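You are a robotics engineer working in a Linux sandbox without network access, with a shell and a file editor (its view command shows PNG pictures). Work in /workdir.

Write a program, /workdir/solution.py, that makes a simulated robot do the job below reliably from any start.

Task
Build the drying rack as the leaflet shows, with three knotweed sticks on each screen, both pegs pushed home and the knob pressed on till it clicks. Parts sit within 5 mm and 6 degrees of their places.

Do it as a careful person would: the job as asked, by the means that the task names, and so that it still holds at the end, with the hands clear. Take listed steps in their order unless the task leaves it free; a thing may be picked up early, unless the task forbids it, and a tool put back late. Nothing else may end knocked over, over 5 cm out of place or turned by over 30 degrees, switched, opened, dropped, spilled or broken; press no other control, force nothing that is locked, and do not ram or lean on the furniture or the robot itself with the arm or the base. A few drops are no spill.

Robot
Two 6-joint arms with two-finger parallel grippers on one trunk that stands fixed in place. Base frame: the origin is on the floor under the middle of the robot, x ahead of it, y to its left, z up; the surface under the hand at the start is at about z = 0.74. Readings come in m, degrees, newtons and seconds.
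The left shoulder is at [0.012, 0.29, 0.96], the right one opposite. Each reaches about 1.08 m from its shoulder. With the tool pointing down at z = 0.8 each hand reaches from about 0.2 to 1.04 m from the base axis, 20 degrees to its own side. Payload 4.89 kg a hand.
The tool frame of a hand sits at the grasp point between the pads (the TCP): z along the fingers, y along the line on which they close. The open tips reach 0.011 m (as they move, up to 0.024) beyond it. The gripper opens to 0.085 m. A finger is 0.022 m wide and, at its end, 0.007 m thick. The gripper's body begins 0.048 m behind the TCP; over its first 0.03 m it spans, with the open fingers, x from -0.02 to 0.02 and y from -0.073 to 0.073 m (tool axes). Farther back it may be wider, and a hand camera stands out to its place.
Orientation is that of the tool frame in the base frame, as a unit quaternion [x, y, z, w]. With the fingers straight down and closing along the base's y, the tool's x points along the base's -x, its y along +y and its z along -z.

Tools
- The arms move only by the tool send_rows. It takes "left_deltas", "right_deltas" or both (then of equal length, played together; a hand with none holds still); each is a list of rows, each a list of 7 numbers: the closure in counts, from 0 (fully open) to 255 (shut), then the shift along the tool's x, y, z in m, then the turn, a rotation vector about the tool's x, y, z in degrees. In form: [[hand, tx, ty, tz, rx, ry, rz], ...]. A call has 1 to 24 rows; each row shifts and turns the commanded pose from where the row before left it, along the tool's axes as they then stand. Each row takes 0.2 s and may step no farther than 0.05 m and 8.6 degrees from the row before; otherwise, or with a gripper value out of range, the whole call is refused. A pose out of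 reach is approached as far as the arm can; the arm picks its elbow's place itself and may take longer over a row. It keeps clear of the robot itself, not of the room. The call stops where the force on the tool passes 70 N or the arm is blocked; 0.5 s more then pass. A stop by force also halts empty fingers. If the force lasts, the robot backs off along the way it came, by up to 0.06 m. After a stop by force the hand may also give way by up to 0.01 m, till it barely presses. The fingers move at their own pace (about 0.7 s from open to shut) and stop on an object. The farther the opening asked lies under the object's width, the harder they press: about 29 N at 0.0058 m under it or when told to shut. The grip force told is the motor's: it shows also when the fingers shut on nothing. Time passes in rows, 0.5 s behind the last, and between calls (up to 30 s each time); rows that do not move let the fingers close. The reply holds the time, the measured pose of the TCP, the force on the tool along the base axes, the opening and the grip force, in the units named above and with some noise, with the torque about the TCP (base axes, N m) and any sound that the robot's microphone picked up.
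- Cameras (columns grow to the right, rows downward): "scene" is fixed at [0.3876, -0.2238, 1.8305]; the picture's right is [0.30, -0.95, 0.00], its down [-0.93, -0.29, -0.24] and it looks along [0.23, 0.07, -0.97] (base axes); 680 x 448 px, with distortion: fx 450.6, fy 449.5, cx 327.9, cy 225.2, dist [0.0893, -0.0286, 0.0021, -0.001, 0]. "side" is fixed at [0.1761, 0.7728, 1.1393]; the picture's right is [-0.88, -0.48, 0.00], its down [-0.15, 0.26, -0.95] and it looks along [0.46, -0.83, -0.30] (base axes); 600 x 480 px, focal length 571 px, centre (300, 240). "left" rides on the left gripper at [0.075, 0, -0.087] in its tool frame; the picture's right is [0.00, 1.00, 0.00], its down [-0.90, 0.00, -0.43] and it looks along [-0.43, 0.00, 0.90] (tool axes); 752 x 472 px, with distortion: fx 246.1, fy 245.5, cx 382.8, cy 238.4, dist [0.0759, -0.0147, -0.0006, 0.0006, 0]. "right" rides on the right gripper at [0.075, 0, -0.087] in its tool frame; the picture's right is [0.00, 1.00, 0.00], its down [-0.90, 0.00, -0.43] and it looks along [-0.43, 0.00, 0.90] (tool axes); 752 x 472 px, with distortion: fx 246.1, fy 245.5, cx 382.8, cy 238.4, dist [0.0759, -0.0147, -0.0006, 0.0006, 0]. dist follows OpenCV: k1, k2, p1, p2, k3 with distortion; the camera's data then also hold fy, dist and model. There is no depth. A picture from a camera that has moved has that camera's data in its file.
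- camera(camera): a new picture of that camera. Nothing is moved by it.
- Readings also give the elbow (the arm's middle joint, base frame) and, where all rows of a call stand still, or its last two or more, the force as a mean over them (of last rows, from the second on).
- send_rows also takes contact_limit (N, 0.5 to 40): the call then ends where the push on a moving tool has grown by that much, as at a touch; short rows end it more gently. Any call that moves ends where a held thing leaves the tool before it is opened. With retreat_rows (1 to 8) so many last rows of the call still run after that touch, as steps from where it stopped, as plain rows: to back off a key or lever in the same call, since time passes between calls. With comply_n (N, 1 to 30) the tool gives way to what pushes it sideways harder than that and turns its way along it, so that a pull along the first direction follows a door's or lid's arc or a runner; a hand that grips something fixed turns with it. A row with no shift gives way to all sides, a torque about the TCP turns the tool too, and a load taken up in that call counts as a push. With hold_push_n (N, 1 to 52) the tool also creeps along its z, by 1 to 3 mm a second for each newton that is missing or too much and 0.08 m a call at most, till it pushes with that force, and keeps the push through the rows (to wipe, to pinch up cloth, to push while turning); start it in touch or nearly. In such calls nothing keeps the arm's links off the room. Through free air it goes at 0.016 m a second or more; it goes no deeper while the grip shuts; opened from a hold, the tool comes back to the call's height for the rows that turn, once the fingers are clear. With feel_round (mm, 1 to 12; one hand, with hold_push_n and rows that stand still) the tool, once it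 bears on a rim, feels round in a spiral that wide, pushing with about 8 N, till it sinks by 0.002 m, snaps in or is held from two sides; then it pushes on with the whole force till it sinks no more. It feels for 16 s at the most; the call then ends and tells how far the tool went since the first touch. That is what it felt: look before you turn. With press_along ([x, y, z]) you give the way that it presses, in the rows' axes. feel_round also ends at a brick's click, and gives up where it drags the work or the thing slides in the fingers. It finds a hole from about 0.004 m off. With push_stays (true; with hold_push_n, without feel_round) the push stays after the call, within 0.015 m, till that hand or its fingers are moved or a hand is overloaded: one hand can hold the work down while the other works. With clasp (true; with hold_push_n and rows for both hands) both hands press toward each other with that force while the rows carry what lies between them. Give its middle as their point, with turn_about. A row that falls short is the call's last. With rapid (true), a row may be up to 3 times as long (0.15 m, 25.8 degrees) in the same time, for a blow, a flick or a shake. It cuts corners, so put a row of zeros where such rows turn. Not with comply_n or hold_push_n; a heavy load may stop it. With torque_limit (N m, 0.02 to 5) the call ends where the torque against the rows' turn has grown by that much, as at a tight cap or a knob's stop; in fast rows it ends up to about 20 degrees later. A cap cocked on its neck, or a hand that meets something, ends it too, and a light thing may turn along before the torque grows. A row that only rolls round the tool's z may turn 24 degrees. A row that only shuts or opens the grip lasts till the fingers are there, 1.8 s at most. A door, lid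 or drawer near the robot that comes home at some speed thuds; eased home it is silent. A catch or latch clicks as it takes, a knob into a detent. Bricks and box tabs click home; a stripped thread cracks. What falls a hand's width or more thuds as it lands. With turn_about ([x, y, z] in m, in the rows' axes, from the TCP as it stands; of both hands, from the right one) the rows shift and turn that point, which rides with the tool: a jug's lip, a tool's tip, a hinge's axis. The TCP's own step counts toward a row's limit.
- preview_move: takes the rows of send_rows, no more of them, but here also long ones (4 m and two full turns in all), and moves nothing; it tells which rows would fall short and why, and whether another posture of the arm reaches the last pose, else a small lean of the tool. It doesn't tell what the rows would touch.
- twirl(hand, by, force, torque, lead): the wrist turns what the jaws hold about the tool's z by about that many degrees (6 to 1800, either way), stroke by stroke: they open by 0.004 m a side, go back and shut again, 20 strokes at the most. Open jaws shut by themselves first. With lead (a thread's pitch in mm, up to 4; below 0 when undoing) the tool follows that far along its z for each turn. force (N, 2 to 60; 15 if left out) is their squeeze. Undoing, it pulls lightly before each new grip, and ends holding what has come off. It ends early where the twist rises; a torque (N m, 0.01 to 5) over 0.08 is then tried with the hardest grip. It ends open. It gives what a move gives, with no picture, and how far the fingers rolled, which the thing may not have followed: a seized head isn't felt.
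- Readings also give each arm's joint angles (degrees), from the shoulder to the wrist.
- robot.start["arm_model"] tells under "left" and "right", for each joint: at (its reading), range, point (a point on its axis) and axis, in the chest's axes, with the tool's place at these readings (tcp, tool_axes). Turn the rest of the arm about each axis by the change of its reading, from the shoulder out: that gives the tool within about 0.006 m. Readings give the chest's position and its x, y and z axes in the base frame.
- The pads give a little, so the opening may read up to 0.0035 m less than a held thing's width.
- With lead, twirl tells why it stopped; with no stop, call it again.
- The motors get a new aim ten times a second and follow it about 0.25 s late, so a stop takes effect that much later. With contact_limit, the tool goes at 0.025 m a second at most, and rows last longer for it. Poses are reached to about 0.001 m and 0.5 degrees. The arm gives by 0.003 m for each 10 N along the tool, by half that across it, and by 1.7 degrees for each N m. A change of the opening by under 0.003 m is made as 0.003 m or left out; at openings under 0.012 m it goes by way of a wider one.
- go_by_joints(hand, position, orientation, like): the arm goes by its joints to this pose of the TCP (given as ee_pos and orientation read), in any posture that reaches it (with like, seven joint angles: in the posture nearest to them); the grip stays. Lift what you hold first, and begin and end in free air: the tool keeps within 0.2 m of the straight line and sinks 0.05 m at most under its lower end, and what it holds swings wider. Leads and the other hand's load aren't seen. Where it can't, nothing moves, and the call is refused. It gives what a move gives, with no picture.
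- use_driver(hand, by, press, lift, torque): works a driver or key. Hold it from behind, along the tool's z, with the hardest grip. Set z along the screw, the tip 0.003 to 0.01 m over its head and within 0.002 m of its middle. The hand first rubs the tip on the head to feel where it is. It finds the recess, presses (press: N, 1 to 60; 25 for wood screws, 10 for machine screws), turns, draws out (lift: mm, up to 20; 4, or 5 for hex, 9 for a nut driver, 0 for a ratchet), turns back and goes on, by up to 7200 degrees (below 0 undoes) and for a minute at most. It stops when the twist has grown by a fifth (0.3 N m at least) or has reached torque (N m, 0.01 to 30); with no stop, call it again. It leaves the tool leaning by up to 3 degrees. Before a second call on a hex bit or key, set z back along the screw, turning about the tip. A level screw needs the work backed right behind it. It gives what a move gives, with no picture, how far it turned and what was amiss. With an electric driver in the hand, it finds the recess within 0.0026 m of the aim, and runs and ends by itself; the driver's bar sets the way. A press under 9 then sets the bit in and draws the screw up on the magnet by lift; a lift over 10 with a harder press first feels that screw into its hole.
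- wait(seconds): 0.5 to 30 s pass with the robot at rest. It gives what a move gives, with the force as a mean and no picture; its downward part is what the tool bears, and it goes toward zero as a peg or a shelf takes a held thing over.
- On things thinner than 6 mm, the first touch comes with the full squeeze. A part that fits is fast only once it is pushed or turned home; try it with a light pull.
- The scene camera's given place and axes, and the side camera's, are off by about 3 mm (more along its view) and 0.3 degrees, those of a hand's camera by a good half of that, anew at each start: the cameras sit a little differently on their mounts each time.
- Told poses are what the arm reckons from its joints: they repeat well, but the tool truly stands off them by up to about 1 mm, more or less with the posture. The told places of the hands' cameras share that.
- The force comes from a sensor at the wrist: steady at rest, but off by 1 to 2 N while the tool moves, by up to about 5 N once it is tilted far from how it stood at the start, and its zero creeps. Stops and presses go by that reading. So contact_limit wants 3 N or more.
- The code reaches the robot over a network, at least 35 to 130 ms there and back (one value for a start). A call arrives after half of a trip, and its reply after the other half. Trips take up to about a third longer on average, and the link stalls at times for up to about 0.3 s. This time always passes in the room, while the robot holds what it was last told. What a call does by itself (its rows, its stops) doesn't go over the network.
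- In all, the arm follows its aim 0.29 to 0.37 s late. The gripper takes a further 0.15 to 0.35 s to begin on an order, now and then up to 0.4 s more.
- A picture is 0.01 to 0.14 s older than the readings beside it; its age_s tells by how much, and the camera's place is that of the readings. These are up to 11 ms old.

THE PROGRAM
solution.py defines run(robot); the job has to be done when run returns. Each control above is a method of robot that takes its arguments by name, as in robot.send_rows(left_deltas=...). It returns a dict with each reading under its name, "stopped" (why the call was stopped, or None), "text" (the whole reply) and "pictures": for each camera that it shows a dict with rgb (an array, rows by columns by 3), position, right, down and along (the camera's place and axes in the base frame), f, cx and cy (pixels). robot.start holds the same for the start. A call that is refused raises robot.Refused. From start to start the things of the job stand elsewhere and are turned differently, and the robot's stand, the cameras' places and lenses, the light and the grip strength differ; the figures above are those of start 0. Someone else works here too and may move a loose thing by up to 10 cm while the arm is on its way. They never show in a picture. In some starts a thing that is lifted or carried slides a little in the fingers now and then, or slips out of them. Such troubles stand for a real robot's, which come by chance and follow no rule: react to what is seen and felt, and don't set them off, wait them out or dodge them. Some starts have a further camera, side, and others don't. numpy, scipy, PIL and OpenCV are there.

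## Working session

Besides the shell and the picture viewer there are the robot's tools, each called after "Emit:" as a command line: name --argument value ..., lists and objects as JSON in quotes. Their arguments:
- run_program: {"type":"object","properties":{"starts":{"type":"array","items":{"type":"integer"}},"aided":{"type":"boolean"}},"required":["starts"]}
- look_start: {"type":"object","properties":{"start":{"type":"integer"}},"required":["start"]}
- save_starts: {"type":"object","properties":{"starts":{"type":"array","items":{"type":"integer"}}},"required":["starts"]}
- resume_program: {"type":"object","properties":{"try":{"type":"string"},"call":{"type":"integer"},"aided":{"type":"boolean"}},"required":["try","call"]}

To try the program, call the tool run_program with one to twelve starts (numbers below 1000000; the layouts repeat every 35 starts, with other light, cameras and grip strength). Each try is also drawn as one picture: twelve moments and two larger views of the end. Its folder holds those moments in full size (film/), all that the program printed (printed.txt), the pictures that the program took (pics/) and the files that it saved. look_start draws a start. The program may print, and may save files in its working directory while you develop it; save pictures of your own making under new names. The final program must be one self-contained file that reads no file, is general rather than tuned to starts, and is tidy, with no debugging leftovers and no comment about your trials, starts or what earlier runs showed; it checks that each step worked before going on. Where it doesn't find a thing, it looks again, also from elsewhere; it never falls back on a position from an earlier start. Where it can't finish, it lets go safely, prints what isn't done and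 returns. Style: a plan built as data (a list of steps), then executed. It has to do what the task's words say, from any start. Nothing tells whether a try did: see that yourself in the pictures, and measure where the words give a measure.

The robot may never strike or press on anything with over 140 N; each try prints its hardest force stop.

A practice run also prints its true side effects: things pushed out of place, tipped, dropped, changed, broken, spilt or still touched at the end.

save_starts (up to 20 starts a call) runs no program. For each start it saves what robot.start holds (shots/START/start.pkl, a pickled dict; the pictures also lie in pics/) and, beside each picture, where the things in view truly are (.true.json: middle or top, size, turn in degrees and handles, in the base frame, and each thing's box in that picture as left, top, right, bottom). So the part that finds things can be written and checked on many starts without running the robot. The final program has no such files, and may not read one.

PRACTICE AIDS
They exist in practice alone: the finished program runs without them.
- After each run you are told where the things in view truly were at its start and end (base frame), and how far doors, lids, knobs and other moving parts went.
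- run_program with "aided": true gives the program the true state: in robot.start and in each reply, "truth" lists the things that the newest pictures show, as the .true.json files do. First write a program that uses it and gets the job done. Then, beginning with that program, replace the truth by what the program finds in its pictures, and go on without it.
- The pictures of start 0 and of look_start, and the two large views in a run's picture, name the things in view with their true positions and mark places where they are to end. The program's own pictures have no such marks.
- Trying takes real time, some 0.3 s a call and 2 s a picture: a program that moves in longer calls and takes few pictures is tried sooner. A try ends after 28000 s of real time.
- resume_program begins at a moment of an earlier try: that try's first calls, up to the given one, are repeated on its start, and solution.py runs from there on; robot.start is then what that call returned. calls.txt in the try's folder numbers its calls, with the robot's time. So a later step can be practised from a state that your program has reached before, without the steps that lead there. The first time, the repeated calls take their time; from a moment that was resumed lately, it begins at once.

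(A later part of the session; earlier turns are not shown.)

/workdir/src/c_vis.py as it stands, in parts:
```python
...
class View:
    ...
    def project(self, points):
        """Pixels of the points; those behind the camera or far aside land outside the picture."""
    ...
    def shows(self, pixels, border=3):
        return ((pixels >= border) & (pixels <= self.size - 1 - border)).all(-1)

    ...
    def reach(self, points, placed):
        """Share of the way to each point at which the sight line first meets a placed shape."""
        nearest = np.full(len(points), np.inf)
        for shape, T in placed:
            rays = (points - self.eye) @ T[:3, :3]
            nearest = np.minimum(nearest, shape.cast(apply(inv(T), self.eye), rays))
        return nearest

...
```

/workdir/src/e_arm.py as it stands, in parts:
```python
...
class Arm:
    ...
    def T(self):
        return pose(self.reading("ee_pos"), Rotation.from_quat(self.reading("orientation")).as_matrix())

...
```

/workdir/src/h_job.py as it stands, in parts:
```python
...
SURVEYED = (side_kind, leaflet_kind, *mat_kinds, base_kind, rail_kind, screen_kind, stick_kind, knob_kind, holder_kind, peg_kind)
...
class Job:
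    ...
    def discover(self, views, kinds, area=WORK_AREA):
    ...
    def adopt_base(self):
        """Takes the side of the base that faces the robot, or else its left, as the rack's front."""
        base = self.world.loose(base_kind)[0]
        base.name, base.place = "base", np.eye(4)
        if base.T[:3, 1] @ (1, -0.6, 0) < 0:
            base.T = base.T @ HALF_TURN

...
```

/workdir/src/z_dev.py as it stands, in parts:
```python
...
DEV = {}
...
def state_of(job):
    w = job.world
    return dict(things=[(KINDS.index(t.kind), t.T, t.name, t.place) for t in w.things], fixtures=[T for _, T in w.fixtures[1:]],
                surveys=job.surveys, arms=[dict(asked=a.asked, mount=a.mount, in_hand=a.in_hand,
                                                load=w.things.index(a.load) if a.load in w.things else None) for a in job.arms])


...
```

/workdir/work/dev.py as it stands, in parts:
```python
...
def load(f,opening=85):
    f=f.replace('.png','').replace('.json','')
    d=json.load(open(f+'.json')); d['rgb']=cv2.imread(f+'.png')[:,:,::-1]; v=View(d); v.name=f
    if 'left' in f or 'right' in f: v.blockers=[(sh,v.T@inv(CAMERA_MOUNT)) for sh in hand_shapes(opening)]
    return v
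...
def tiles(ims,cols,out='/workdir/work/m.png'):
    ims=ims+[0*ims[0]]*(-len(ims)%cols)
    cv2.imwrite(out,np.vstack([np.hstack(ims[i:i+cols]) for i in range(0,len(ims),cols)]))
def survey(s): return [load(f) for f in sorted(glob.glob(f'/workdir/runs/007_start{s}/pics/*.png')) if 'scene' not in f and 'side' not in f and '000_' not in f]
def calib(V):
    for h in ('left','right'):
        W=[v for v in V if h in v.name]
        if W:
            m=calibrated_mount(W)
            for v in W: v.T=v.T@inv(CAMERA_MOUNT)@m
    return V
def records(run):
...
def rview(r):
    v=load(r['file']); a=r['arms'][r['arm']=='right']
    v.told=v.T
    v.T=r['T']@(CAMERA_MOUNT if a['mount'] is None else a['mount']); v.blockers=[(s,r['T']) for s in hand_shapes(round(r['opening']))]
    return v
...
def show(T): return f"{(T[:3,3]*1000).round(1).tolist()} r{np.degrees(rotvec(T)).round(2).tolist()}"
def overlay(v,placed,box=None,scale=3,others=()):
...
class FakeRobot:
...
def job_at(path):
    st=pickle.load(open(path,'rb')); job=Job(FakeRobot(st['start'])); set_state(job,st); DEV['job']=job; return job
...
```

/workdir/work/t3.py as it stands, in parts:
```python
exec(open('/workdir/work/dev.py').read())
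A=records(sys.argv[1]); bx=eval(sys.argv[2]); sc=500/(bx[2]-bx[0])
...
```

Emit:
run_program --starts '[24,25,26,27,28,29,30,31,32,33,34]'

```text
start 24: the program ran to its end; ended at 27 s after 17 calls; force stops 0; side effects: none; picture: runs/020_start24/film.png
truly, at the start (base frame, m): drying rack base middle [0.731, -0.156, 0.756], turned -88.0 degrees; rack side middle [0.585, -0.544, 0.848], turned -90.0 degrees; rack side middle [0.735, -0.536, 0.848], turned 90.0 degrees; top rail middle [0.66, -0.465, 0.755], turned 0.0 degrees; peeled knotweed stick middle [0.49, -0.296, 0.748], turned 92.0 degrees; peeled knotweed stick middle [0.566, -0.355, 0.757], turned -90.0 degrees; peeled knotweed stick middle [0.597, -0.355, 0.757], turned -90.0 degrees; peeled knotweed stick middle [0.628, -0.355, 0.757], turned -90.0 degrees; peeled knotweed stick middle [0.659, -0.355, 0.757], turned -90.0 degrees; peeled knotweed stick middle [0.69, -0.355, 0.757], turned -90.0 degrees; peeled knotweed stick middle [0.598, -0.23, 0.748], turned -96.0 degrees; peeled knotweed stick middle [0.832, -0.397, 0.748], turned -101.0 degrees; peeled knotweed stick middle [0.783, -0.355, 0.757], turned -90.0 degrees; slatted screen middle [0.562, 0.008, 0.76], turned 109.0 degrees; slatted screen middle [0.734, 0.045, 0.76], turned -90.0 degrees; slatted screen middle [0.769, 0.203, 0.76], turned 89.0 degrees
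truly, at the end (base frame, m): drying rack base middle [0.731, -0.156, 0.756], turned -88.0 degrees; rack side middle [0.585, -0.544, 0.848], turned -90.0 degrees; rack side middle [0.735, -0.536, 0.848], turned 90.0 degrees; top rail middle [0.66, -0.465, 0.755], turned 0.0 degrees; peeled knotweed stick middle [0.49, -0.296, 0.748], turned 92.0 degrees; peeled knotweed stick middle [0.566, -0.355, 0.757], turned -90.0 degrees; peeled knotweed stick middle [0.597, -0.355, 0.757], turned -90.0 degrees; peeled knotweed stick middle [0.628, -0.355, 0.757], turned -90.0 degrees; peeled knotweed stick middle [0.659, -0.355, 0.757], turned -90.0 degrees; peeled knotweed stick middle [0.69, -0.355, 0.757], turned -90.0 degrees; peeled knotweed stick middle [0.598, -0.23, 0.748], turned -96.0 degrees; peeled knotweed stick middle [0.832, -0.397, 0.748], turned -101.0 degrees; peeled knotweed stick middle [0.783, -0.355, 0.757], turned -90.0 degrees; slatted screen middle [0.562, 0.008, 0.76], turned 109.0 degrees; slatted screen middle [0.734, 0.045, 0.76], turned -90.0 degrees; slatted screen middle [0.769, 0.203, 0.76], turned 89.0 degrees

start 25: the program ran to its end; ended at 29 s after 17 calls; force stops 0; side effects: none; picture: runs/020_start25/film.png
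truly, at the start (base frame, m): drying rack base middle [0.734, -0.097, 0.756], turned -3.0 degrees; rack side middle [0.585, -0.494, 0.848], turned -90.0 degrees; rack side middle [0.735, -0.486, 0.848], turned 90.0 degrees; top rail middle [0.66, -0.415, 0.755], turned 0.0 degrees; peeled knotweed stick middle [0.535, -0.305, 0.757], turned -90.0 degrees; peeled knotweed stick middle [0.601, -0.195, 0.748], turned 0.0 degrees; peeled knotweed stick middle [0.597, -0.305, 0.757], turned -90.0 degrees; peeled knotweed stick middle [0.628, -0.305, 0.757], turned -90.0 degrees; peeled knotweed stick middle [0.659, -0.305, 0.757], turned -90.0 degrees; peeled knotweed stick middle [0.69, -0.305, 0.757], turned -90.0 degrees; peeled knotweed stick middle [0.721, -0.305, 0.757], turned -90.0 degrees; peeled knotweed stick middle [0.752, -0.305, 0.757], turned -90.0 degrees; peeled knotweed stick middle [0.863, -0.358, 0.748], turned 90.0 degrees; slatted screen middle [0.552, 0.112, 0.76], turned -81.0 degrees; slatted screen middle [0.726, 0.081, 0.76], turned 9.0 degrees; slatted screen middle [0.73, 0.253, 0.76], turned -90.0 degrees
truly, at the end (base frame, m): drying rack base middle [0.734, -0.097, 0.756], turned -3.0 degrees; rack side middle [0.585, -0.494, 0.848], turned -90.0 degrees; rack side middle [0.735, -0.486, 0.848], turned 90.0 degrees; top rail middle [0.66, -0.415, 0.755], turned 0.0 degrees; peeled knotweed stick middle [0.535, -0.305, 0.757], turned -90.0 degrees; peeled knotweed stick middle [0.601, -0.195, 0.748], turned 0.0 degrees; peeled knotweed stick middle [0.597, -0.305, 0.757], turned -90.0 degrees; peeled knotweed stick middle [0.628, -0.305, 0.757], turned -90.0 degrees; peeled knotweed stick middle [0.659, -0.305, 0.757], turned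 -90.0 degrees; peeled knotweed stick middle [0.69, -0.305, 0.757], turned -90.0 degrees; peeled knotweed stick middle [0.721, -0.305, 0.757], turned -90.0 degrees; peeled knotweed stick middle [0.752, -0.305, 0.757], turned -90.0 degrees; peeled knotweed stick middle [0.863, -0.358, 0.748], turned 90.0 degrees; slatted screen middle [0.552, 0.112, 0.76], turned -81.0 degrees; slatted screen middle [0.726, 0.081, 0.76], turned 9.0 degrees; slatted screen middle [0.73, 0.253, 0.76], turned -90.0 degrees

start 26: the program ran to its end; ended at 30 s after 17 calls; force stops 0; side effects: none; picture: runs/020_start26/film.png
truly, at the start (base frame, m): drying rack base middle [0.591, -0.21, 0.756], turned -93.0 degrees; rack side middle [0.416, -0.603, 0.848], turned -90.0 degrees; rack side middle [0.566, -0.596, 0.848], turned 90.0 degrees; top rail middle [0.492, -0.524, 0.755], turned 0.0 degrees; peeled knotweed stick middle [0.351, -0.159, 0.748], turned 56.0 degrees; peeled knotweed stick middle [0.398, -0.414, 0.757], turned -90.0 degrees; peeled knotweed stick middle [0.429, -0.414, 0.757], turned -90.0 degrees; peeled knotweed stick middle [0.46, -0.414, 0.757], turned -90.0 degrees; peeled knotweed stick middle [0.416, -0.319, 0.748], turned 3.0 degrees; peeled knotweed stick middle [0.458, -0.284, 0.748], turned -179.0 degrees; peeled knotweed stick middle [0.553, -0.415, 0.757], turned -90.0 degrees; peeled knotweed stick middle [0.584, -0.415, 0.757], turned -90.0 degrees; peeled knotweed stick middle [0.704, -0.449, 0.748], turned 87.0 degrees; slatted screen middle [0.403, -0.007, 0.76], turned -75.0 degrees; slatted screen middle [0.58, 0.0, 0.76], turned -90.0 degrees; slatted screen middle [0.58, 0.153, 0.76], turned -90.0 degrees
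truly, at the end (base frame, m): drying rack base middle [0.591, -0.21, 0.756], turned -93.0 degrees; rack side middle [0.416, -0.603, 0.848], turned -90.0 degrees; rack side middle [0.566, -0.596, 0.848], turned 90.0 degrees; top rail middle [0.492, -0.524, 0.755], turned 0.0 degrees; peeled knotweed stick middle [0.351, -0.159, 0.748], turned 56.0 degrees; peeled knotweed stick middle [0.398, -0.414, 0.757], turned -90.0 degrees; peeled knotweed stick middle [0.429, -0.414, 0.757], turned -90.0 degrees; peeled knotweed stick middle [0.46, -0.414, 0.757], turned -90.0 degrees; peeled knotweed stick middle [0.416, -0.319, 0.748], turned 3.0 degrees; peeled knotweed stick middle [0.458, -0.284, 0.748], turned -179.0 degrees; peeled knotweed stick middle [0.553, -0.415, 0.757], turned -90.0 degrees; peeled knotweed stick middle [0.584, -0.415, 0.757], turned -90.0 degrees; peeled knotweed stick middle [0.704, -0.449, 0.748], turned 87.0 degrees; slatted screen middle [0.403, -0.007, 0.76], turned -75.0 degrees; slatted screen middle [0.58, 0.0, 0.76], turned -90.0 degrees; slatted screen middle [0.58, 0.153, 0.76], turned -90.0 degrees

start 27: the program ran to its end; ended at 29 s after 17 calls; force stops 0; side effects: none; picture: runs/020_start27/film.png
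truly, at the start (base frame, m): drying rack base middle [0.755, -0.105, 0.756], turned -92.0 degrees; rack side middle [0.578, -0.501, 0.848], turned -90.0 degrees; rack side middle [0.728, -0.494, 0.848], turned 90.0 degrees; top rail middle [0.653, -0.422, 0.755], turned 0.0 degrees; peeled knotweed stick middle [0.53, -0.312, 0.757], turned -90.0 degrees; peeled knotweed stick middle [0.561, -0.312, 0.757], turned -90.0 degrees; peeled knotweed stick middle [0.592, -0.312, 0.757], turned -90.0 degrees; peeled knotweed stick middle [0.623, -0.312, 0.757], turned -90.0 degrees; peeled knotweed stick middle [0.832, -0.276, 0.748], turned 87.0 degrees; peeled knotweed stick middle [0.703, -0.258, 0.757], turned -174.0 degrees; peeled knotweed stick middle [0.85, -0.377, 0.753], turned 15.0 degrees; peeled knotweed stick middle [0.62, -0.182, 0.748], turned -149.0 degrees; peeled knotweed stick middle [0.778, -0.313, 0.757], turned -90.0 degrees; slatted screen middle [0.572, 0.046, 0.76], turned 13.0 degrees; slatted screen middle [0.736, 0.102, 0.76], turned -90.0 degrees; slatted screen middle [0.735, 0.255, 0.76], turned -90.0 degrees
truly, at the end (base frame, m): drying rack base middle [0.755, -0.105, 0.756], turned -92.0 degrees; rack side middle [0.578, -0.501, 0.848], turned -90.0 degrees; rack side middle [0.728, -0.494, 0.848], turned 90.0 degrees; top rail middle [0.653, -0.422, 0.755], turned 0.0 degrees; peeled knotweed stick middle [0.53, -0.312, 0.757], turned -90.0 degrees; peeled knotweed stick middle [0.561, -0.312, 0.757], turned -90.0 degrees; peeled knotweed stick middle [0.592, -0.312, 0.757], turned -90.0 degrees; peeled knotweed stick middle [0.623, -0.312, 0.757], turned -90.0 degrees; peeled knotweed stick middle [0.832, -0.276, 0.748],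 turned 87.0 degrees; peeled knotweed stick middle [0.703, -0.258, 0.757], turned -174.0 degrees; peeled knotweed stick middle [0.85, -0.377, 0.753], turned 15.0 degrees; peeled knotweed stick middle [0.62, -0.182, 0.748], turned -149.0 degrees; peeled knotweed stick middle [0.778, -0.313, 0.757], turned -90.0 degrees; slatted screen middle [0.572, 0.046, 0.76], turned 13.0 degrees; slatted screen middle [0.736, 0.102, 0.76], turned -90.0 degrees; slatted screen middle [0.735, 0.255, 0.76], turned -90.0 degrees

start 28: the program ran to its end; ended at 28 s after 17 calls; force stops 0; side effects: none; picture: runs/020_start28/film.png
truly, at the start (base frame, m): drying rack base middle [0.635, -0.11, 0.756], turned -90.0 degrees; rack side middle [0.485, -0.494, 0.848], turned -90.0 degrees; rack side middle [0.635, -0.486, 0.848], turned 90.0 degrees; top rail middle [0.519, -0.429, 0.755], turned 2.0 degrees; peeled knotweed stick middle [0.635, -0.56, 0.748], turned -19.0 degrees; peeled knotweed stick middle [0.466, -0.305, 0.757], turned -90.0 degrees; peeled knotweed stick middle [0.497, -0.305, 0.757], turned -90.0 degrees; peeled knotweed stick middle [0.528, -0.305, 0.757], turned -90.0 degrees; peeled knotweed stick middle [0.559, -0.305, 0.757], turned -90.0 degrees; peeled knotweed stick middle [0.727, -0.294, 0.748], turned -99.0 degrees; peeled knotweed stick middle [0.508, -0.205, 0.748], turned 16.0 degrees; peeled knotweed stick middle [0.652, -0.305, 0.757], turned -90.0 degrees; peeled knotweed stick middle [0.728, -0.394, 0.754], turned -159.0 degrees; slatted screen middle [0.45, 0.033, 0.76], turned 69.0 degrees; slatted screen middle [0.67, 0.076, 0.76], turned -3.0 degrees; slatted screen middle [0.626, 0.235, 0.76], turned -91.0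 degrees
truly, at the end (base frame, m): drying rack base middle [0.635, -0.11, 0.756], turned -90.0 degrees; rack side middle [0.485, -0.494, 0.848], turned -90.0 degrees; rack side middle [0.635, -0.486, 0.848], turned 90.0 degrees; top rail middle [0.519, -0.429, 0.755], turned 2.0 degrees; peeled knotweed stick middle [0.635, -0.56, 0.748], turned -19.0 degrees; peeled knotweed stick middle [0.466, -0.305, 0.757], turned -90.0 degrees; peeled knotweed stick middle [0.497, -0.305, 0.757], turned -90.0 degrees; peeled knotweed stick middle [0.528, -0.305, 0.757], turned -90.0 degrees; peeled knotweed stick middle [0.559, -0.305, 0.757], turned -90.0 degrees; peeled knotweed stick middle [0.727, -0.294, 0.748], turned -99.0 degrees; peeled knotweed stick middle [0.508, -0.205, 0.748], turned 16.0 degrees; peeled knotweed stick middle [0.652, -0.305, 0.757], turned -90.0 degrees; peeled knotweed stick middle [0.728, -0.394, 0.754], turned -159.0 degrees; slatted screen middle [0.45, 0.033, 0.76], turned 69.0 degrees; slatted screen middle [0.67, 0.076, 0.76], turned -3.0 degrees; slatted screen middle [0.626, 0.235, 0.76], turned -91.0 degrees

start 29: the program ran to its end; ended at 29 s after 17 calls; force stops 0; side effects: none; picture: runs/020_start29/film.png
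truly, at the start (base frame, m): drying rack base middle [0.685, -0.11, 0.756], turned -90.0 degrees; rack side middle [0.52, -0.505, 0.848], turned -92.0 degrees; rack side middle [0.67, -0.502, 0.848], turned 88.0 degrees; top rail middle [0.597, -0.428, 0.755], turned -2.0 degrees; peeled knotweed stick middle [0.476, -0.315, 0.757], turned -92.0 degrees; peeled knotweed stick middle [0.507, -0.316, 0.757], turned -92.0 degrees; peeled knotweed stick middle [0.538, -0.317, 0.757], turned -92.0 degrees; peeled knotweed stick middle [0.569, -0.318, 0.757], turned -92.0 degrees; peeled knotweed stick middle [0.546, -0.187, 0.748], turned -43.0 degrees; peeled knotweed stick middle [0.747, -0.347, 0.757], turned 94.0 degrees; peeled knotweed stick middle [0.662, -0.32, 0.757], turned -92.0 degrees; peeled knotweed stick middle [0.802, -0.1, 0.748], turned -86.0 degrees; peeled knotweed stick middle [0.496, -0.105, 0.748], turned 11.0 degrees; slatted screen middle [0.509, 0.078, 0.76], turned 76.0 degrees; slatted screen middle [0.684, 0.11, 0.76], turned -89.0 degrees; slatted screen middle [0.682, 0.263, 0.76], turned -89.0 degrees
truly, at the end (base frame, m): drying rack base middle [0.685, -0.11, 0.756], turned -90.0 degrees; rack side middle [0.52, -0.505, 0.848], turned -92.0 degrees; rack side middle [0.67, -0.502, 0.848], turned 88.0 degrees; top rail middle [0.597, -0.428, 0.755], turned -2.0 degrees; peeled knotweed stick middle [0.476, -0.315, 0.757], turned -92.0 degrees; peeled knotweed stick middle [0.507, -0.316, 0.757], turned -92.0 degrees; peeled knotweed stick middle [0.538, -0.317, 0.757], turned -92.0 degrees; peeled knotweed stick middle [0.569, -0.318, 0.757], turned -92.0 degrees; peeled knotweed stick middle [0.546, -0.187, 0.748], turned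 -43.0 degrees; peeled knotweed stick middle [0.747, -0.347, 0.757], turned 94.0 degrees; peeled knotweed stick middle [0.662, -0.32, 0.757], turned -92.0 degrees; peeled knotweed stick middle [0.802, -0.1, 0.748], turned -86.0 degrees; peeled knotweed stick middle [0.496, -0.105, 0.748], turned 11.0 degrees; slatted screen middle [0.509, 0.078, 0.76], turned 76.0 degrees; slatted screen middle [0.684, 0.11, 0.76], turned -89.0 degrees; slatted screen middle [0.682, 0.263, 0.76], turned -89.0 degrees

start 30: the program ran to its end; ended at 29 s after 17 calls; force stops 0; side effects: none; picture: runs/020_start30/film.png
truly, at the start (base frame, m): drying rack base middle [0.735, -0.06, 0.756], turned -90.0 degrees; rack side middle [0.585, -0.444, 0.848], turned -90.0 degrees; rack side middle [0.735, -0.436, 0.848], turned 90.0 degrees; top rail middle [0.66, -0.365, 0.755], turned 0.0 degrees; peeled knotweed stick middle [0.554, -0.15, 0.753], turned -64.0 degrees; peeled knotweed stick middle [0.566, -0.255, 0.757], turned -90.0 degrees; peeled knotweed stick middle [0.597, -0.255, 0.757], turned -90.0 degrees; peeled knotweed stick middle [0.628, -0.255, 0.757], turned -90.0 degrees; peeled knotweed stick middle [0.659, -0.255, 0.757], turned -90.0 degrees; peeled knotweed stick middle [0.838, -0.15, 0.748], turned -91.0 degrees; peeled knotweed stick middle [0.863, -0.334, 0.748], turned -94.0 degrees; peeled knotweed stick middle [0.864, 0.018, 0.748], turned 87.0 degrees; peeled knotweed stick middle [0.783, -0.255, 0.757], turned -90.0 degrees; slatted screen middle [0.553, 0.135, 0.76], turned 134.0 degrees; slatted screen middle [0.734, 0.148, 0.76], turned -90.0 degrees; slatted screen middle [0.735, 0.301, 0.76], turned -90.0 degrees
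truly, at the end (base frame, m): drying rack base middle [0.735, -0.06, 0.756], turned -90.0 degrees; rack side middle [0.585, -0.444, 0.848], turned -90.0 degrees; rack side middle [0.735, -0.436, 0.848], turned 90.0 degrees; top rail middle [0.66, -0.365, 0.755], turned 0.0 degrees; peeled knotweed stick middle [0.554, -0.15, 0.753], turned -64.0 degrees; peeled knotweed stick middle [0.566, -0.255, 0.757], turned -90.0 degrees; peeled knotweed stick middle [0.597, -0.255, 0.757], turned -90.0 degrees; peeled knotweed stick middle [0.628, -0.255, 0.757], turned -90.0 degrees; peeled knotweed stick middle [0.659, -0.255, 0.757], turned -90.0 degrees; peeled knotweed stick middle [0.838, -0.15, 0.748], turned -91.0 degrees; peeled knotweed stick middle [0.863, -0.334, 0.748], turned -94.0 degrees; peeled knotweed stick middle [0.864, 0.018, 0.748], turned 87.0 degrees; peeled knotweed stick middle [0.783, -0.255, 0.757], turned -90.0 degrees; slatted screen middle [0.553, 0.135, 0.76], turned 134.0 degrees; slatted screen middle [0.734, 0.148, 0.76], turned -90.0 degrees; slatted screen middle [0.735, 0.301, 0.76], turned -90.0 degrees

start 31: the program ran to its end; ended at 29 s after 17 calls; force stops 0; side effects: none; picture: runs/020_start31/film.png
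truly, at the start (base frame, m): drying rack base middle [0.635, -0.21, 0.756], turned -90.0 degrees; rack side middle [0.485, -0.594, 0.848], turned -90.0 degrees; rack side middle [0.635, -0.586, 0.848], turned 90.0 degrees; top rail middle [0.56, -0.515, 0.755], turned 0.0 degrees; peeled knotweed stick middle [0.381, -0.274, 0.748], turned -78.0 degrees; peeled knotweed stick middle [0.467, -0.405, 0.757], turned -90.0 degrees; peeled knotweed stick middle [0.498, -0.405, 0.757], turned -90.0 degrees; peeled knotweed stick middle [0.529, -0.405, 0.757], turned -90.0 degrees; peeled knotweed stick middle [0.726, -0.187, 0.748], turned 91.0 degrees; peeled knotweed stick middle [0.478, -0.292, 0.748], turned -167.0 degrees; peeled knotweed stick middle [0.622, -0.405, 0.757], turned -90.0 degrees; peeled knotweed stick middle [0.653, -0.405, 0.757], turned -90.0 degrees; peeled knotweed stick middle [0.749, -0.487, 0.748], turned 86.0 degrees; slatted screen middle [0.468, -0.007, 0.76], turned -108.0 degrees; slatted screen middle [0.636, -0.007, 0.76], turned -94.0 degrees; slatted screen middle [0.623, 0.157, 0.76], turned 172.0 degrees
truly, at the end (base frame, m): drying rack base middle [0.635, -0.21, 0.756], turned -90.0 degrees; rack side middle [0.485, -0.594, 0.848], turned -90.0 degrees; rack side middle [0.635, -0.586, 0.848], turned 90.0 degrees; top rail middle [0.56, -0.515, 0.755], turned 0.0 degrees; peeled knotweed stick middle [0.381, -0.274, 0.748], turned -78.0 degrees; peeled knotweed stick middle [0.467, -0.405, 0.757], turned -90.0 degrees; peeled knotweed stick middle [0.498, -0.405, 0.757], turned -90.0 degrees; peeled knotweed stick middle [0.529, -0.405, 0.757], turned -90.0 degrees; peeled knotweed stick middle [0.726, -0.187, 0.748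], turned 91.0 degrees; peeled knotweed stick middle [0.478, -0.292, 0.748], turned -167.0 degrees; peeled knotweed stick middle [0.622, -0.405, 0.757], turned -90.0 degrees; peeled knotweed stick middle [0.653, -0.405, 0.757], turned -90.0 degrees; peeled knotweed stick middle [0.749, -0.487, 0.748], turned 86.0 degrees; slatted screen middle [0.468, -0.007, 0.76], turned -108.0 degrees; slatted screen middle [0.636, -0.007, 0.76], turned -94.0 degrees; slatted screen middle [0.623, 0.157, 0.76], turned 172.0 degrees

start 32: the program ran to its end; ended at 27 s after 17 calls; force stops 0; side effects: none; picture: runs/020_start32/film.png
truly, at the start (base frame, m): drying rack base middle [0.666, -0.107, 0.756], turned -94.0 degrees; rack side middle [0.467, -0.507, 0.848], turned -93.0 degrees; rack side middle [0.618, -0.508, 0.848], turned 87.0 degrees; top rail middle [0.592, -0.43, 0.755], turned 2.0 degrees; peeled knotweed stick middle [0.368, -0.21, 0.748], turned 54.0 degrees; peeled knotweed stick middle [0.511, -0.187, 0.748], turned -32.0 degrees; peeled knotweed stick middle [0.491, -0.319, 0.757], turned -93.0 degrees; peeled knotweed stick middle [0.521, -0.321, 0.757], turned -93.0 degrees; peeled knotweed stick middle [0.552, -0.323, 0.757], turned -93.0 degrees; peeled knotweed stick middle [0.583, -0.324, 0.757], turned -93.0 degrees; peeled knotweed stick middle [0.614, -0.326, 0.757], turned -93.0 degrees; peeled knotweed stick middle [0.645, -0.328, 0.757], turned -93.0 degrees; peeled knotweed stick middle [0.676, -0.33, 0.757], turned -93.0 degrees; slatted screen middle [0.5, 0.098, 0.76], turned -92.0 degrees; slatted screen middle [0.647, 0.093, 0.76], turned -92.0 degrees; slatted screen middle [0.652, 0.246, 0.76], turned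 -92.0 degrees
truly, at the end (base frame, m): drying rack base middle [0.666, -0.107, 0.756], turned -94.0 degrees; rack side middle [0.467, -0.507, 0.848], turned -93.0 degrees; rack side middle [0.618, -0.508, 0.848], turned 87.0 degrees; top rail middle [0.592, -0.43, 0.755], turned 2.0 degrees; peeled knotweed stick middle [0.368, -0.21, 0.748], turned 54.0 degrees; peeled knotweed stick middle [0.511, -0.187, 0.748], turned -32.0 degrees; peeled knotweed stick middle [0.491, -0.319, 0.757], turned -93.0 degrees; peeled knotweed stick middle [0.521, -0.321, 0.757], turned -93.0 degrees; peeled knotweed stick middle [0.552, -0.323, 0.757], turned -93.0 degrees; peeled knotweed stick middle [0.583, -0.324, 0.757], turned -93.0 degrees; peeled knotweed stick middle [0.614, -0.326, 0.757], turned -93.0 degrees; peeled knotweed stick middle [0.645, -0.328, 0.757], turned -93.0 degrees; peeled knotweed stick middle [0.676, -0.33, 0.757], turned -93.0 degrees; slatted screen middle [0.5, 0.098, 0.76], turned -92.0 degrees; slatted screen middle [0.647, 0.093, 0.76], turned -92.0 degrees; slatted screen middle [0.652, 0.246, 0.76], turned -92.0 degrees

start 33: the program ran to its end; ended at 27 s after 17 calls; force stops 0; side effects: none; picture: runs/020_start33/film.png
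truly, at the start (base frame, m): drying rack base middle [0.591, -0.164, 0.756], turned -120.0 degrees; rack side middle [0.435, -0.544, 0.848], turned -90.0 degrees; rack side middle [0.585, -0.536, 0.848], turned 90.0 degrees; top rail middle [0.51, -0.465, 0.755], turned 0.0 degrees; peeled knotweed stick middle [0.341, -0.341, 0.748], turned -84.0 degrees; peeled knotweed stick middle [0.416, -0.355, 0.757], turned -90.0 degrees; peeled knotweed stick middle [0.447, -0.355, 0.757], turned -90.0 degrees; peeled knotweed stick middle [0.478, -0.355, 0.757], turned -90.0 degrees; peeled knotweed stick middle [0.509, -0.355, 0.757], turned -90.0 degrees; peeled knotweed stick middle [0.54, -0.355, 0.757], turned -90.0 degrees; peeled knotweed stick middle [0.571, -0.355, 0.757], turned -90.0 degrees; peeled knotweed stick middle [0.602, -0.355, 0.757], turned -90.0 degrees; peeled knotweed stick middle [0.682, -0.399, 0.754], turned 5.0 degrees; slatted screen middle [0.438, 0.047, 0.76], turned -88.0 degrees; slatted screen middle [0.585, 0.053, 0.76], turned -88.0 degrees; slatted screen middle [0.579, 0.206, 0.76], turned -88.0 degrees
truly, at the end (base frame, m): drying rack base middle [0.591, -0.164, 0.756], turned -120.0 degrees; rack side middle [0.435, -0.544, 0.848], turned -90.0 degrees; rack side middle [0.585, -0.536, 0.848], turned 90.0 degrees; top rail middle [0.51, -0.465, 0.755], turned 0.0 degrees; peeled knotweed stick middle [0.341, -0.341, 0.748], turned -84.0 degrees; peeled knotweed stick middle [0.416, -0.355, 0.757], turned -90.0 degrees; peeled knotweed stick middle [0.447, -0.355, 0.757], turned -90.0 degrees; peeled knotweed stick middle [0.478, -0.355, 0.757], turned -90.0 degrees; peeled knotweed stick middle [0.509, -0.355, 0.757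], turned -90.0 degrees; peeled knotweed stick middle [0.54, -0.355, 0.757], turned -90.0 degrees; peeled knotweed stick middle [0.571, -0.355, 0.757], turned -90.0 degrees; peeled knotweed stick middle [0.602, -0.355, 0.757], turned -90.0 degrees; peeled knotweed stick middle [0.682, -0.399, 0.754], turned 5.0 degrees; slatted screen middle [0.438, 0.047, 0.76], turned -88.0 degrees; slatted screen middle [0.585, 0.053, 0.76], turned -88.0 degrees; slatted screen middle [0.579, 0.206, 0.76], turned -88.0 degrees

start 34: the program ran to its end; ended at 26 s after 17 calls; force stops 0; side effects: none; picture: runs/020_start34/film.png
truly, at the start (base frame, m): drying rack base middle [0.635, -0.11, 0.756], turned -90.0 degrees; rack side middle [0.498, -0.507, 0.848], turned -91.0 degrees; rack side middle [0.648, -0.502, 0.848], turned 89.0 degrees; top rail middle [0.574, -0.43, 0.755], turned -1.0 degrees; peeled knotweed stick middle [0.392, -0.459, 0.748], turned 86.0 degrees; peeled knotweed stick middle [0.483, -0.318, 0.757], turned -91.0 degrees; peeled knotweed stick middle [0.514, -0.318, 0.757], turned -91.0 degrees; peeled knotweed stick middle [0.545, -0.319, 0.757], turned -91.0 degrees; peeled knotweed stick middle [0.576, -0.32, 0.757], turned -91.0 degrees; peeled knotweed stick middle [0.503, -0.18, 0.748], turned 158.0 degrees; peeled knotweed stick middle [0.638, -0.321, 0.757], turned -91.0 degrees; peeled knotweed stick middle [0.744, -0.055, 0.748], turned -91.0 degrees; peeled knotweed stick middle [0.734, -0.185, 0.748], turned -96.0 degrees; slatted screen middle [0.445, 0.097, 0.76], turned -17.0 degrees; slatted screen middle [0.63, 0.1, 0.76], turned -90.0 degrees; slatted screen middle [0.63, 0.253, 0.76], turned -90.0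 degrees
truly, at the end (base frame, m): drying rack base middle [0.635, -0.11, 0.756], turned -90.0 degrees; rack side middle [0.498, -0.507, 0.848], turned -91.0 degrees; rack side middle [0.648, -0.502, 0.848], turned 89.0 degrees; top rail middle [0.574, -0.43, 0.755], turned -1.0 degrees; peeled knotweed stick middle [0.392, -0.459, 0.748], turned 86.0 degrees; peeled knotweed stick middle [0.483, -0.318, 0.757], turned -91.0 degrees; peeled knotweed stick middle [0.514, -0.318, 0.757], turned -91.0 degrees; peeled knotweed stick middle [0.545, -0.319, 0.757], turned -91.0 degrees; peeled knotweed stick middle [0.576, -0.32, 0.757], turned -91.0 degrees; peeled knotweed stick middle [0.503, -0.18, 0.748], turned 158.0 degrees; peeled knotweed stick middle [0.638, -0.321, 0.757], turned -91.0 degrees; peeled knotweed stick middle [0.744, -0.055, 0.748], turned -91.0 degrees; peeled knotweed stick middle [0.734, -0.185, 0.748], turned -96.0 degrees; slatted screen middle [0.445, 0.097, 0.76], turned -17.0 degrees; slatted screen middle [0.63, 0.1, 0.76], turned -90.0 degrees; slatted screen middle [0.63, 0.253, 0.76], turned -90.0 degrees
```

```bash
cd /workdir; for r in runs/020_*; do echo $r $(grep found $r/log.txt | sed 's/knob holder/holder/' | awk '{print $3}' | sort | uniq -c | tr -s ' \n' ' ') $(grep END $r/log.txt); done
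```

```text
runs/020_start24 1 base 1 holder 1 knob 1 leaflet 2 mat 2 peg 1 rail 3 screen 2 side 9 stick [17] END cpu 27 real 87
runs/020_start25 1 base 1 holder 1 knob 1 leaflet 2 mat 2 peg 1 rail 3 screen 2 side 9 stick [17] END cpu 21 real 95
runs/020_start26 1 base 1 knob 1 leaflet 2 mat 2 peg 1 rail 3 screen 2 side 9 stick [17] END cpu 20 real 93
runs/020_start27 1 base 1 holder 1 knob 1 leaflet 2 mat 2 peg 1 rail 3 screen 2 side 9 stick [17] END cpu 21 real 101
runs/020_start28 1 base 1 holder 1 knob 1 leaflet 2 mat 2 peg 1 rail 3 screen 2 side 9 stick [17] END cpu 20 real 97
runs/020_start29 1 base 1 holder 1 knob 1 leaflet 2 mat 2 peg 1 rail 3 screen 2 side 9 stick [17] END cpu 21 real 91
runs/020_start30 1 base 1 knob 1 leaflet 2 mat 2 peg 1 rail 3 screen 2 side 9 stick [17] END cpu 25 real 86
runs/020_start31 1 base 1 knob 1 leaflet 2 mat 2 peg 1 rail 3 screen 2 side 9 stick [17] END cpu 27 real 83
runs/020_start32 1 base 1 knob 1 leaflet 2 mat 2 peg 1 rail 3 screen 2 side 9 stick [17] END cpu 21 real 100
runs/020_start33 1 base 1 holder 1 knob 1 leaflet 2 mat 2 peg 1 rail 3 screen 2 side 9 stick [17] END cpu 19 real 84
runs/020_start34 1 base 1 holder 1 knob 1 leaflet 2 mat 2 peg 1 rail 3 screen 2 side 9 stick [17] END cpu 20 real 98
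```

```bash
cd /workdir && mkdir -p work/lay && for s in $(seq 12 34); do cp runs/0{19,20}_start$s/state_17.pkl work/lay/$s.pkl 2>/dev/null; done; cp runs/009_start0/state_16.pkl work/lay/0.pkl
cat > work/mk.py <<'E'
exec(open('/workdir/work/dev.py').read())
os.chdir('/tmp')
for s in map(int,sys.argv[1:]):
    start=pickle.load(open(f'/workdir/shots/{s}/start.pkl','rb')); start.pop('pictures',None); start.pop('truth',None)
    job=Job(FakeRobot(start)); DEV['job']=job
    V=calib(survey(s)); job.surveys=1
    job.discover(V,SURVEYED); job.adopt_base()
    pickle.dump(dict(state_of(job),start=start),open(f'/workdir/work/lay/{s}.pkl','wb'))
    print(s,{k.name:k.count-sum(t.kind is k for t in job.world.things) for k in SURVEYED if k.count-sum(t.kind is k for t in job.world.things)})
E
(python work/mk.py 1 2 3 4 5 6 & python work/mk.py 7 8 9 10 11; wait); ls work/lay | wc -l
cat > work/k1.py <<'E'
exec(open('/workdir/work/dev.py').read())
ims=[]
for s in range(12,35):
    run=glob.glob(f'/workdir/runs/0[12][90]_start{s}')[0].split('/')[-1]
    job=job_at(f'/workdir/work/lay/{s}.pkl'); R=records(run)
    V=[]
    for r in R.values():
        r['arms']=state_of(job)['arms']; V.append(rview(r))
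    th=[t for t in job.world.things if t.kind in(knob_kind,holder_kind,peg_kind)]
    k=[t for t in th if t.kind is knob_kind][0]
    v=min(V,key=lambda v:np.linalg.norm(v.eye-k.T[:3,3])+10*(not v.shows(v.project(k.T[:3,3][None]),30)[0])+10*(v.reach(k.T[:3,3][None],v.blockers)[0]<1))
    c=v.project(k.T[:3,3][None])[0].astype(int); c=np.clip(c,36,v.size-36)
    im=overlay(v,[t.placed for t in th],(c[0]-36,c[1]-36,c[0]+36,c[1]+36),3)
    cv2.putText(im,str(s),(3,14),0,0.5,(0,0,255),1); ims.append(im)
tiles(ims,6)
E
python work/k1.py
```

```text
7 {}
8 {}
9 {}
10 {}
11 {}
1 {'stick': 1}
2 {'side': 1, 'stick': 1}
3 {'knob holder': 1}
4 {}
5 {}
6 {}
12Traceback (most recent call last):
  File "/workdir/work/k1.py", line 5, in <module>
    job=job_at(f'/workdir/work/lay/{s}.pkl'); R=records(run)
  File "<string>", line 72, in job_at
FileNotFoundError: [Errno 2] No such file or directory: '/workdir/work/lay/12.pkl'
```

View /workdir/work/m.png

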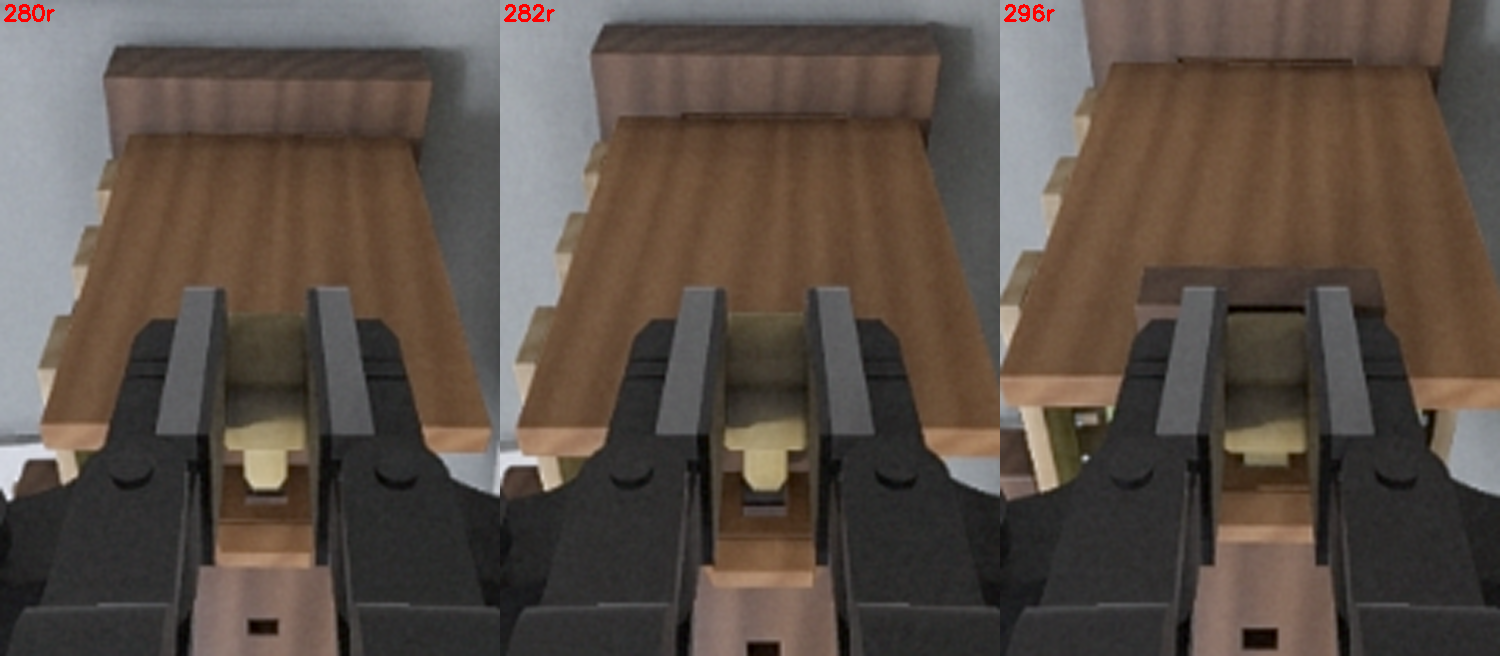

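```bash
cd /workdir && ls runs/019_start12; for s in $(seq 12 34); do cp runs/0[12][09]_start$s/state_*.pkl work/lay/$s.pkl; done; ls work/lay | wc -l; python work/k1.py
```

```text
calls.txt
film
film.png
log.txt
pics
printed.txt
solution.py
state_17.pkl
views.pkl
35
```

View /workdir/work/m.png

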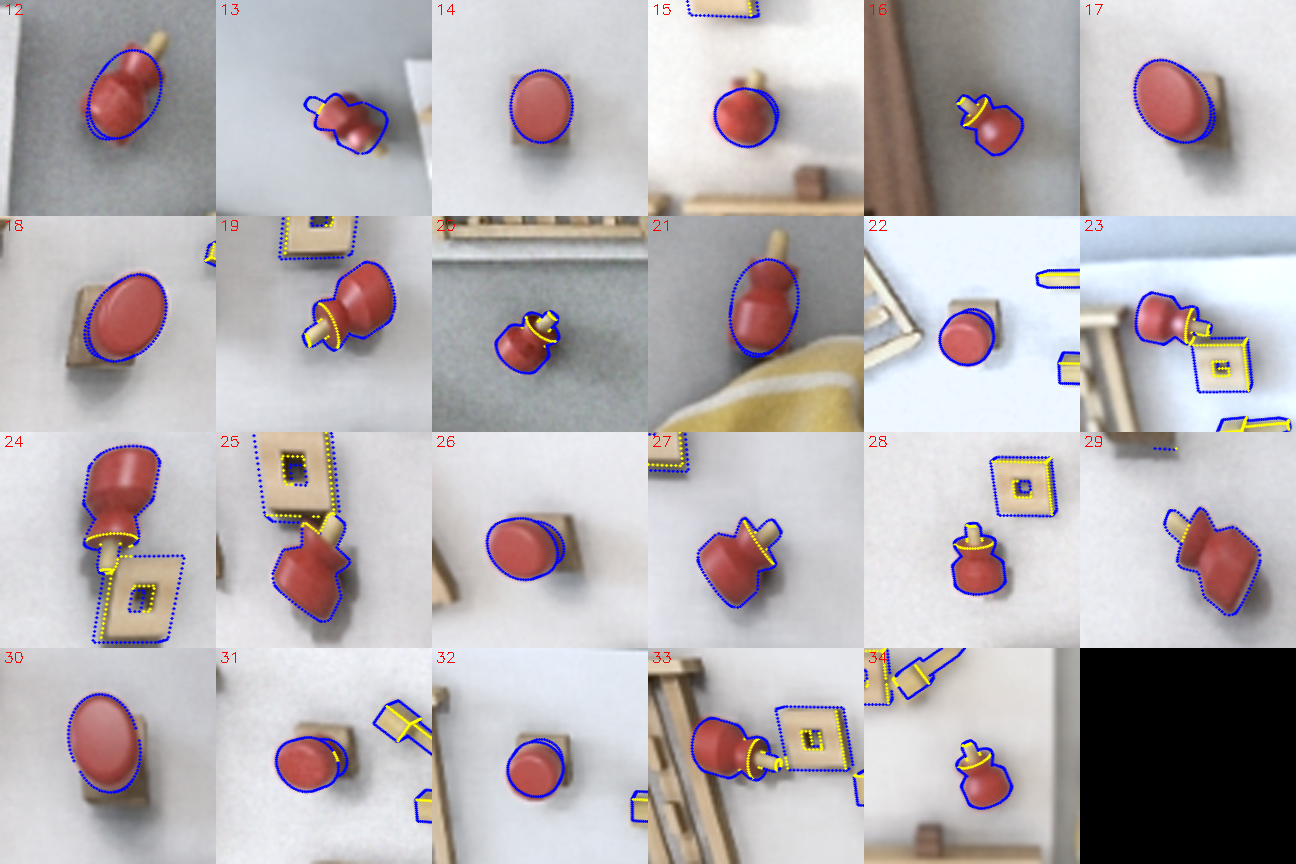

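```bash
cd /workdir && cat > work/k2.py <<'E'
exec(open('/workdir/work/dev.py').read())
ims=[]
for s in (12,13,15,16,20,21,19,28):
    run=glob.glob(f'/workdir/runs/0[12][90]_start{s}')[0].split('/')[-1]
    job=job_at(f'/workdir/work/lay/{s}.pkl'); R=records(run)
    V=[]
    for r in R.values():
        r['arms']=state_of(job)['arms']; V.append(rview(r))
    k=[t for t in job.world.things if t.kind is knob_kind][0]
    print(s,show(k.T))
    V.sort(key=lambda v:np.linalg.norm(v.eye-k.T[:3,3])+10*(not v.shows(v.project(k.T[:3,3][None]),30)[0])+10*(v.reach(k.T[:3,3][None],v.blockers)[0]<1))
    for v in V[:3]:
        c=v.project(k.T[:3,3][None])[0].astype(int); c=np.clip(c,27,v.size-27)
        im=overlay(v,[],(c[0]-27,c[1]-27,c[0]+27,c[1]+27),4)
        cv2.putText(im,f"{s} {os.path.basename(v.name)}",(3,14),0,0.5,(0,0,255),1); ims.append(im)
tiles(ims,6)
E
python work/k2.py
```

```text
12 [593.6, 423.8, 741.5] r[-0.74, -4.27, -0.55]
13 [489.5, 74.9, 751.4] r[-46.98, 81.65, 44.9]
15 [434.8, 176.3, 749.2] r[-0.37, 0.79, 0.86]
16 [758.3, -2.1, 754.6] r[-39.88, 91.91, 34.31]
20 [800.5, 193.6, 755.0] r[36.14, 88.4, -33.99]
21 [570.4, 376.2, 744.7] r[3.62, -4.16, 0.33]
19 [603.5, 132.2, 764.4] r[-97.67, 53.83, 86.71]
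28 [498.5, 173.8, 762.2] r[1.77, 91.97, -1.15]
```

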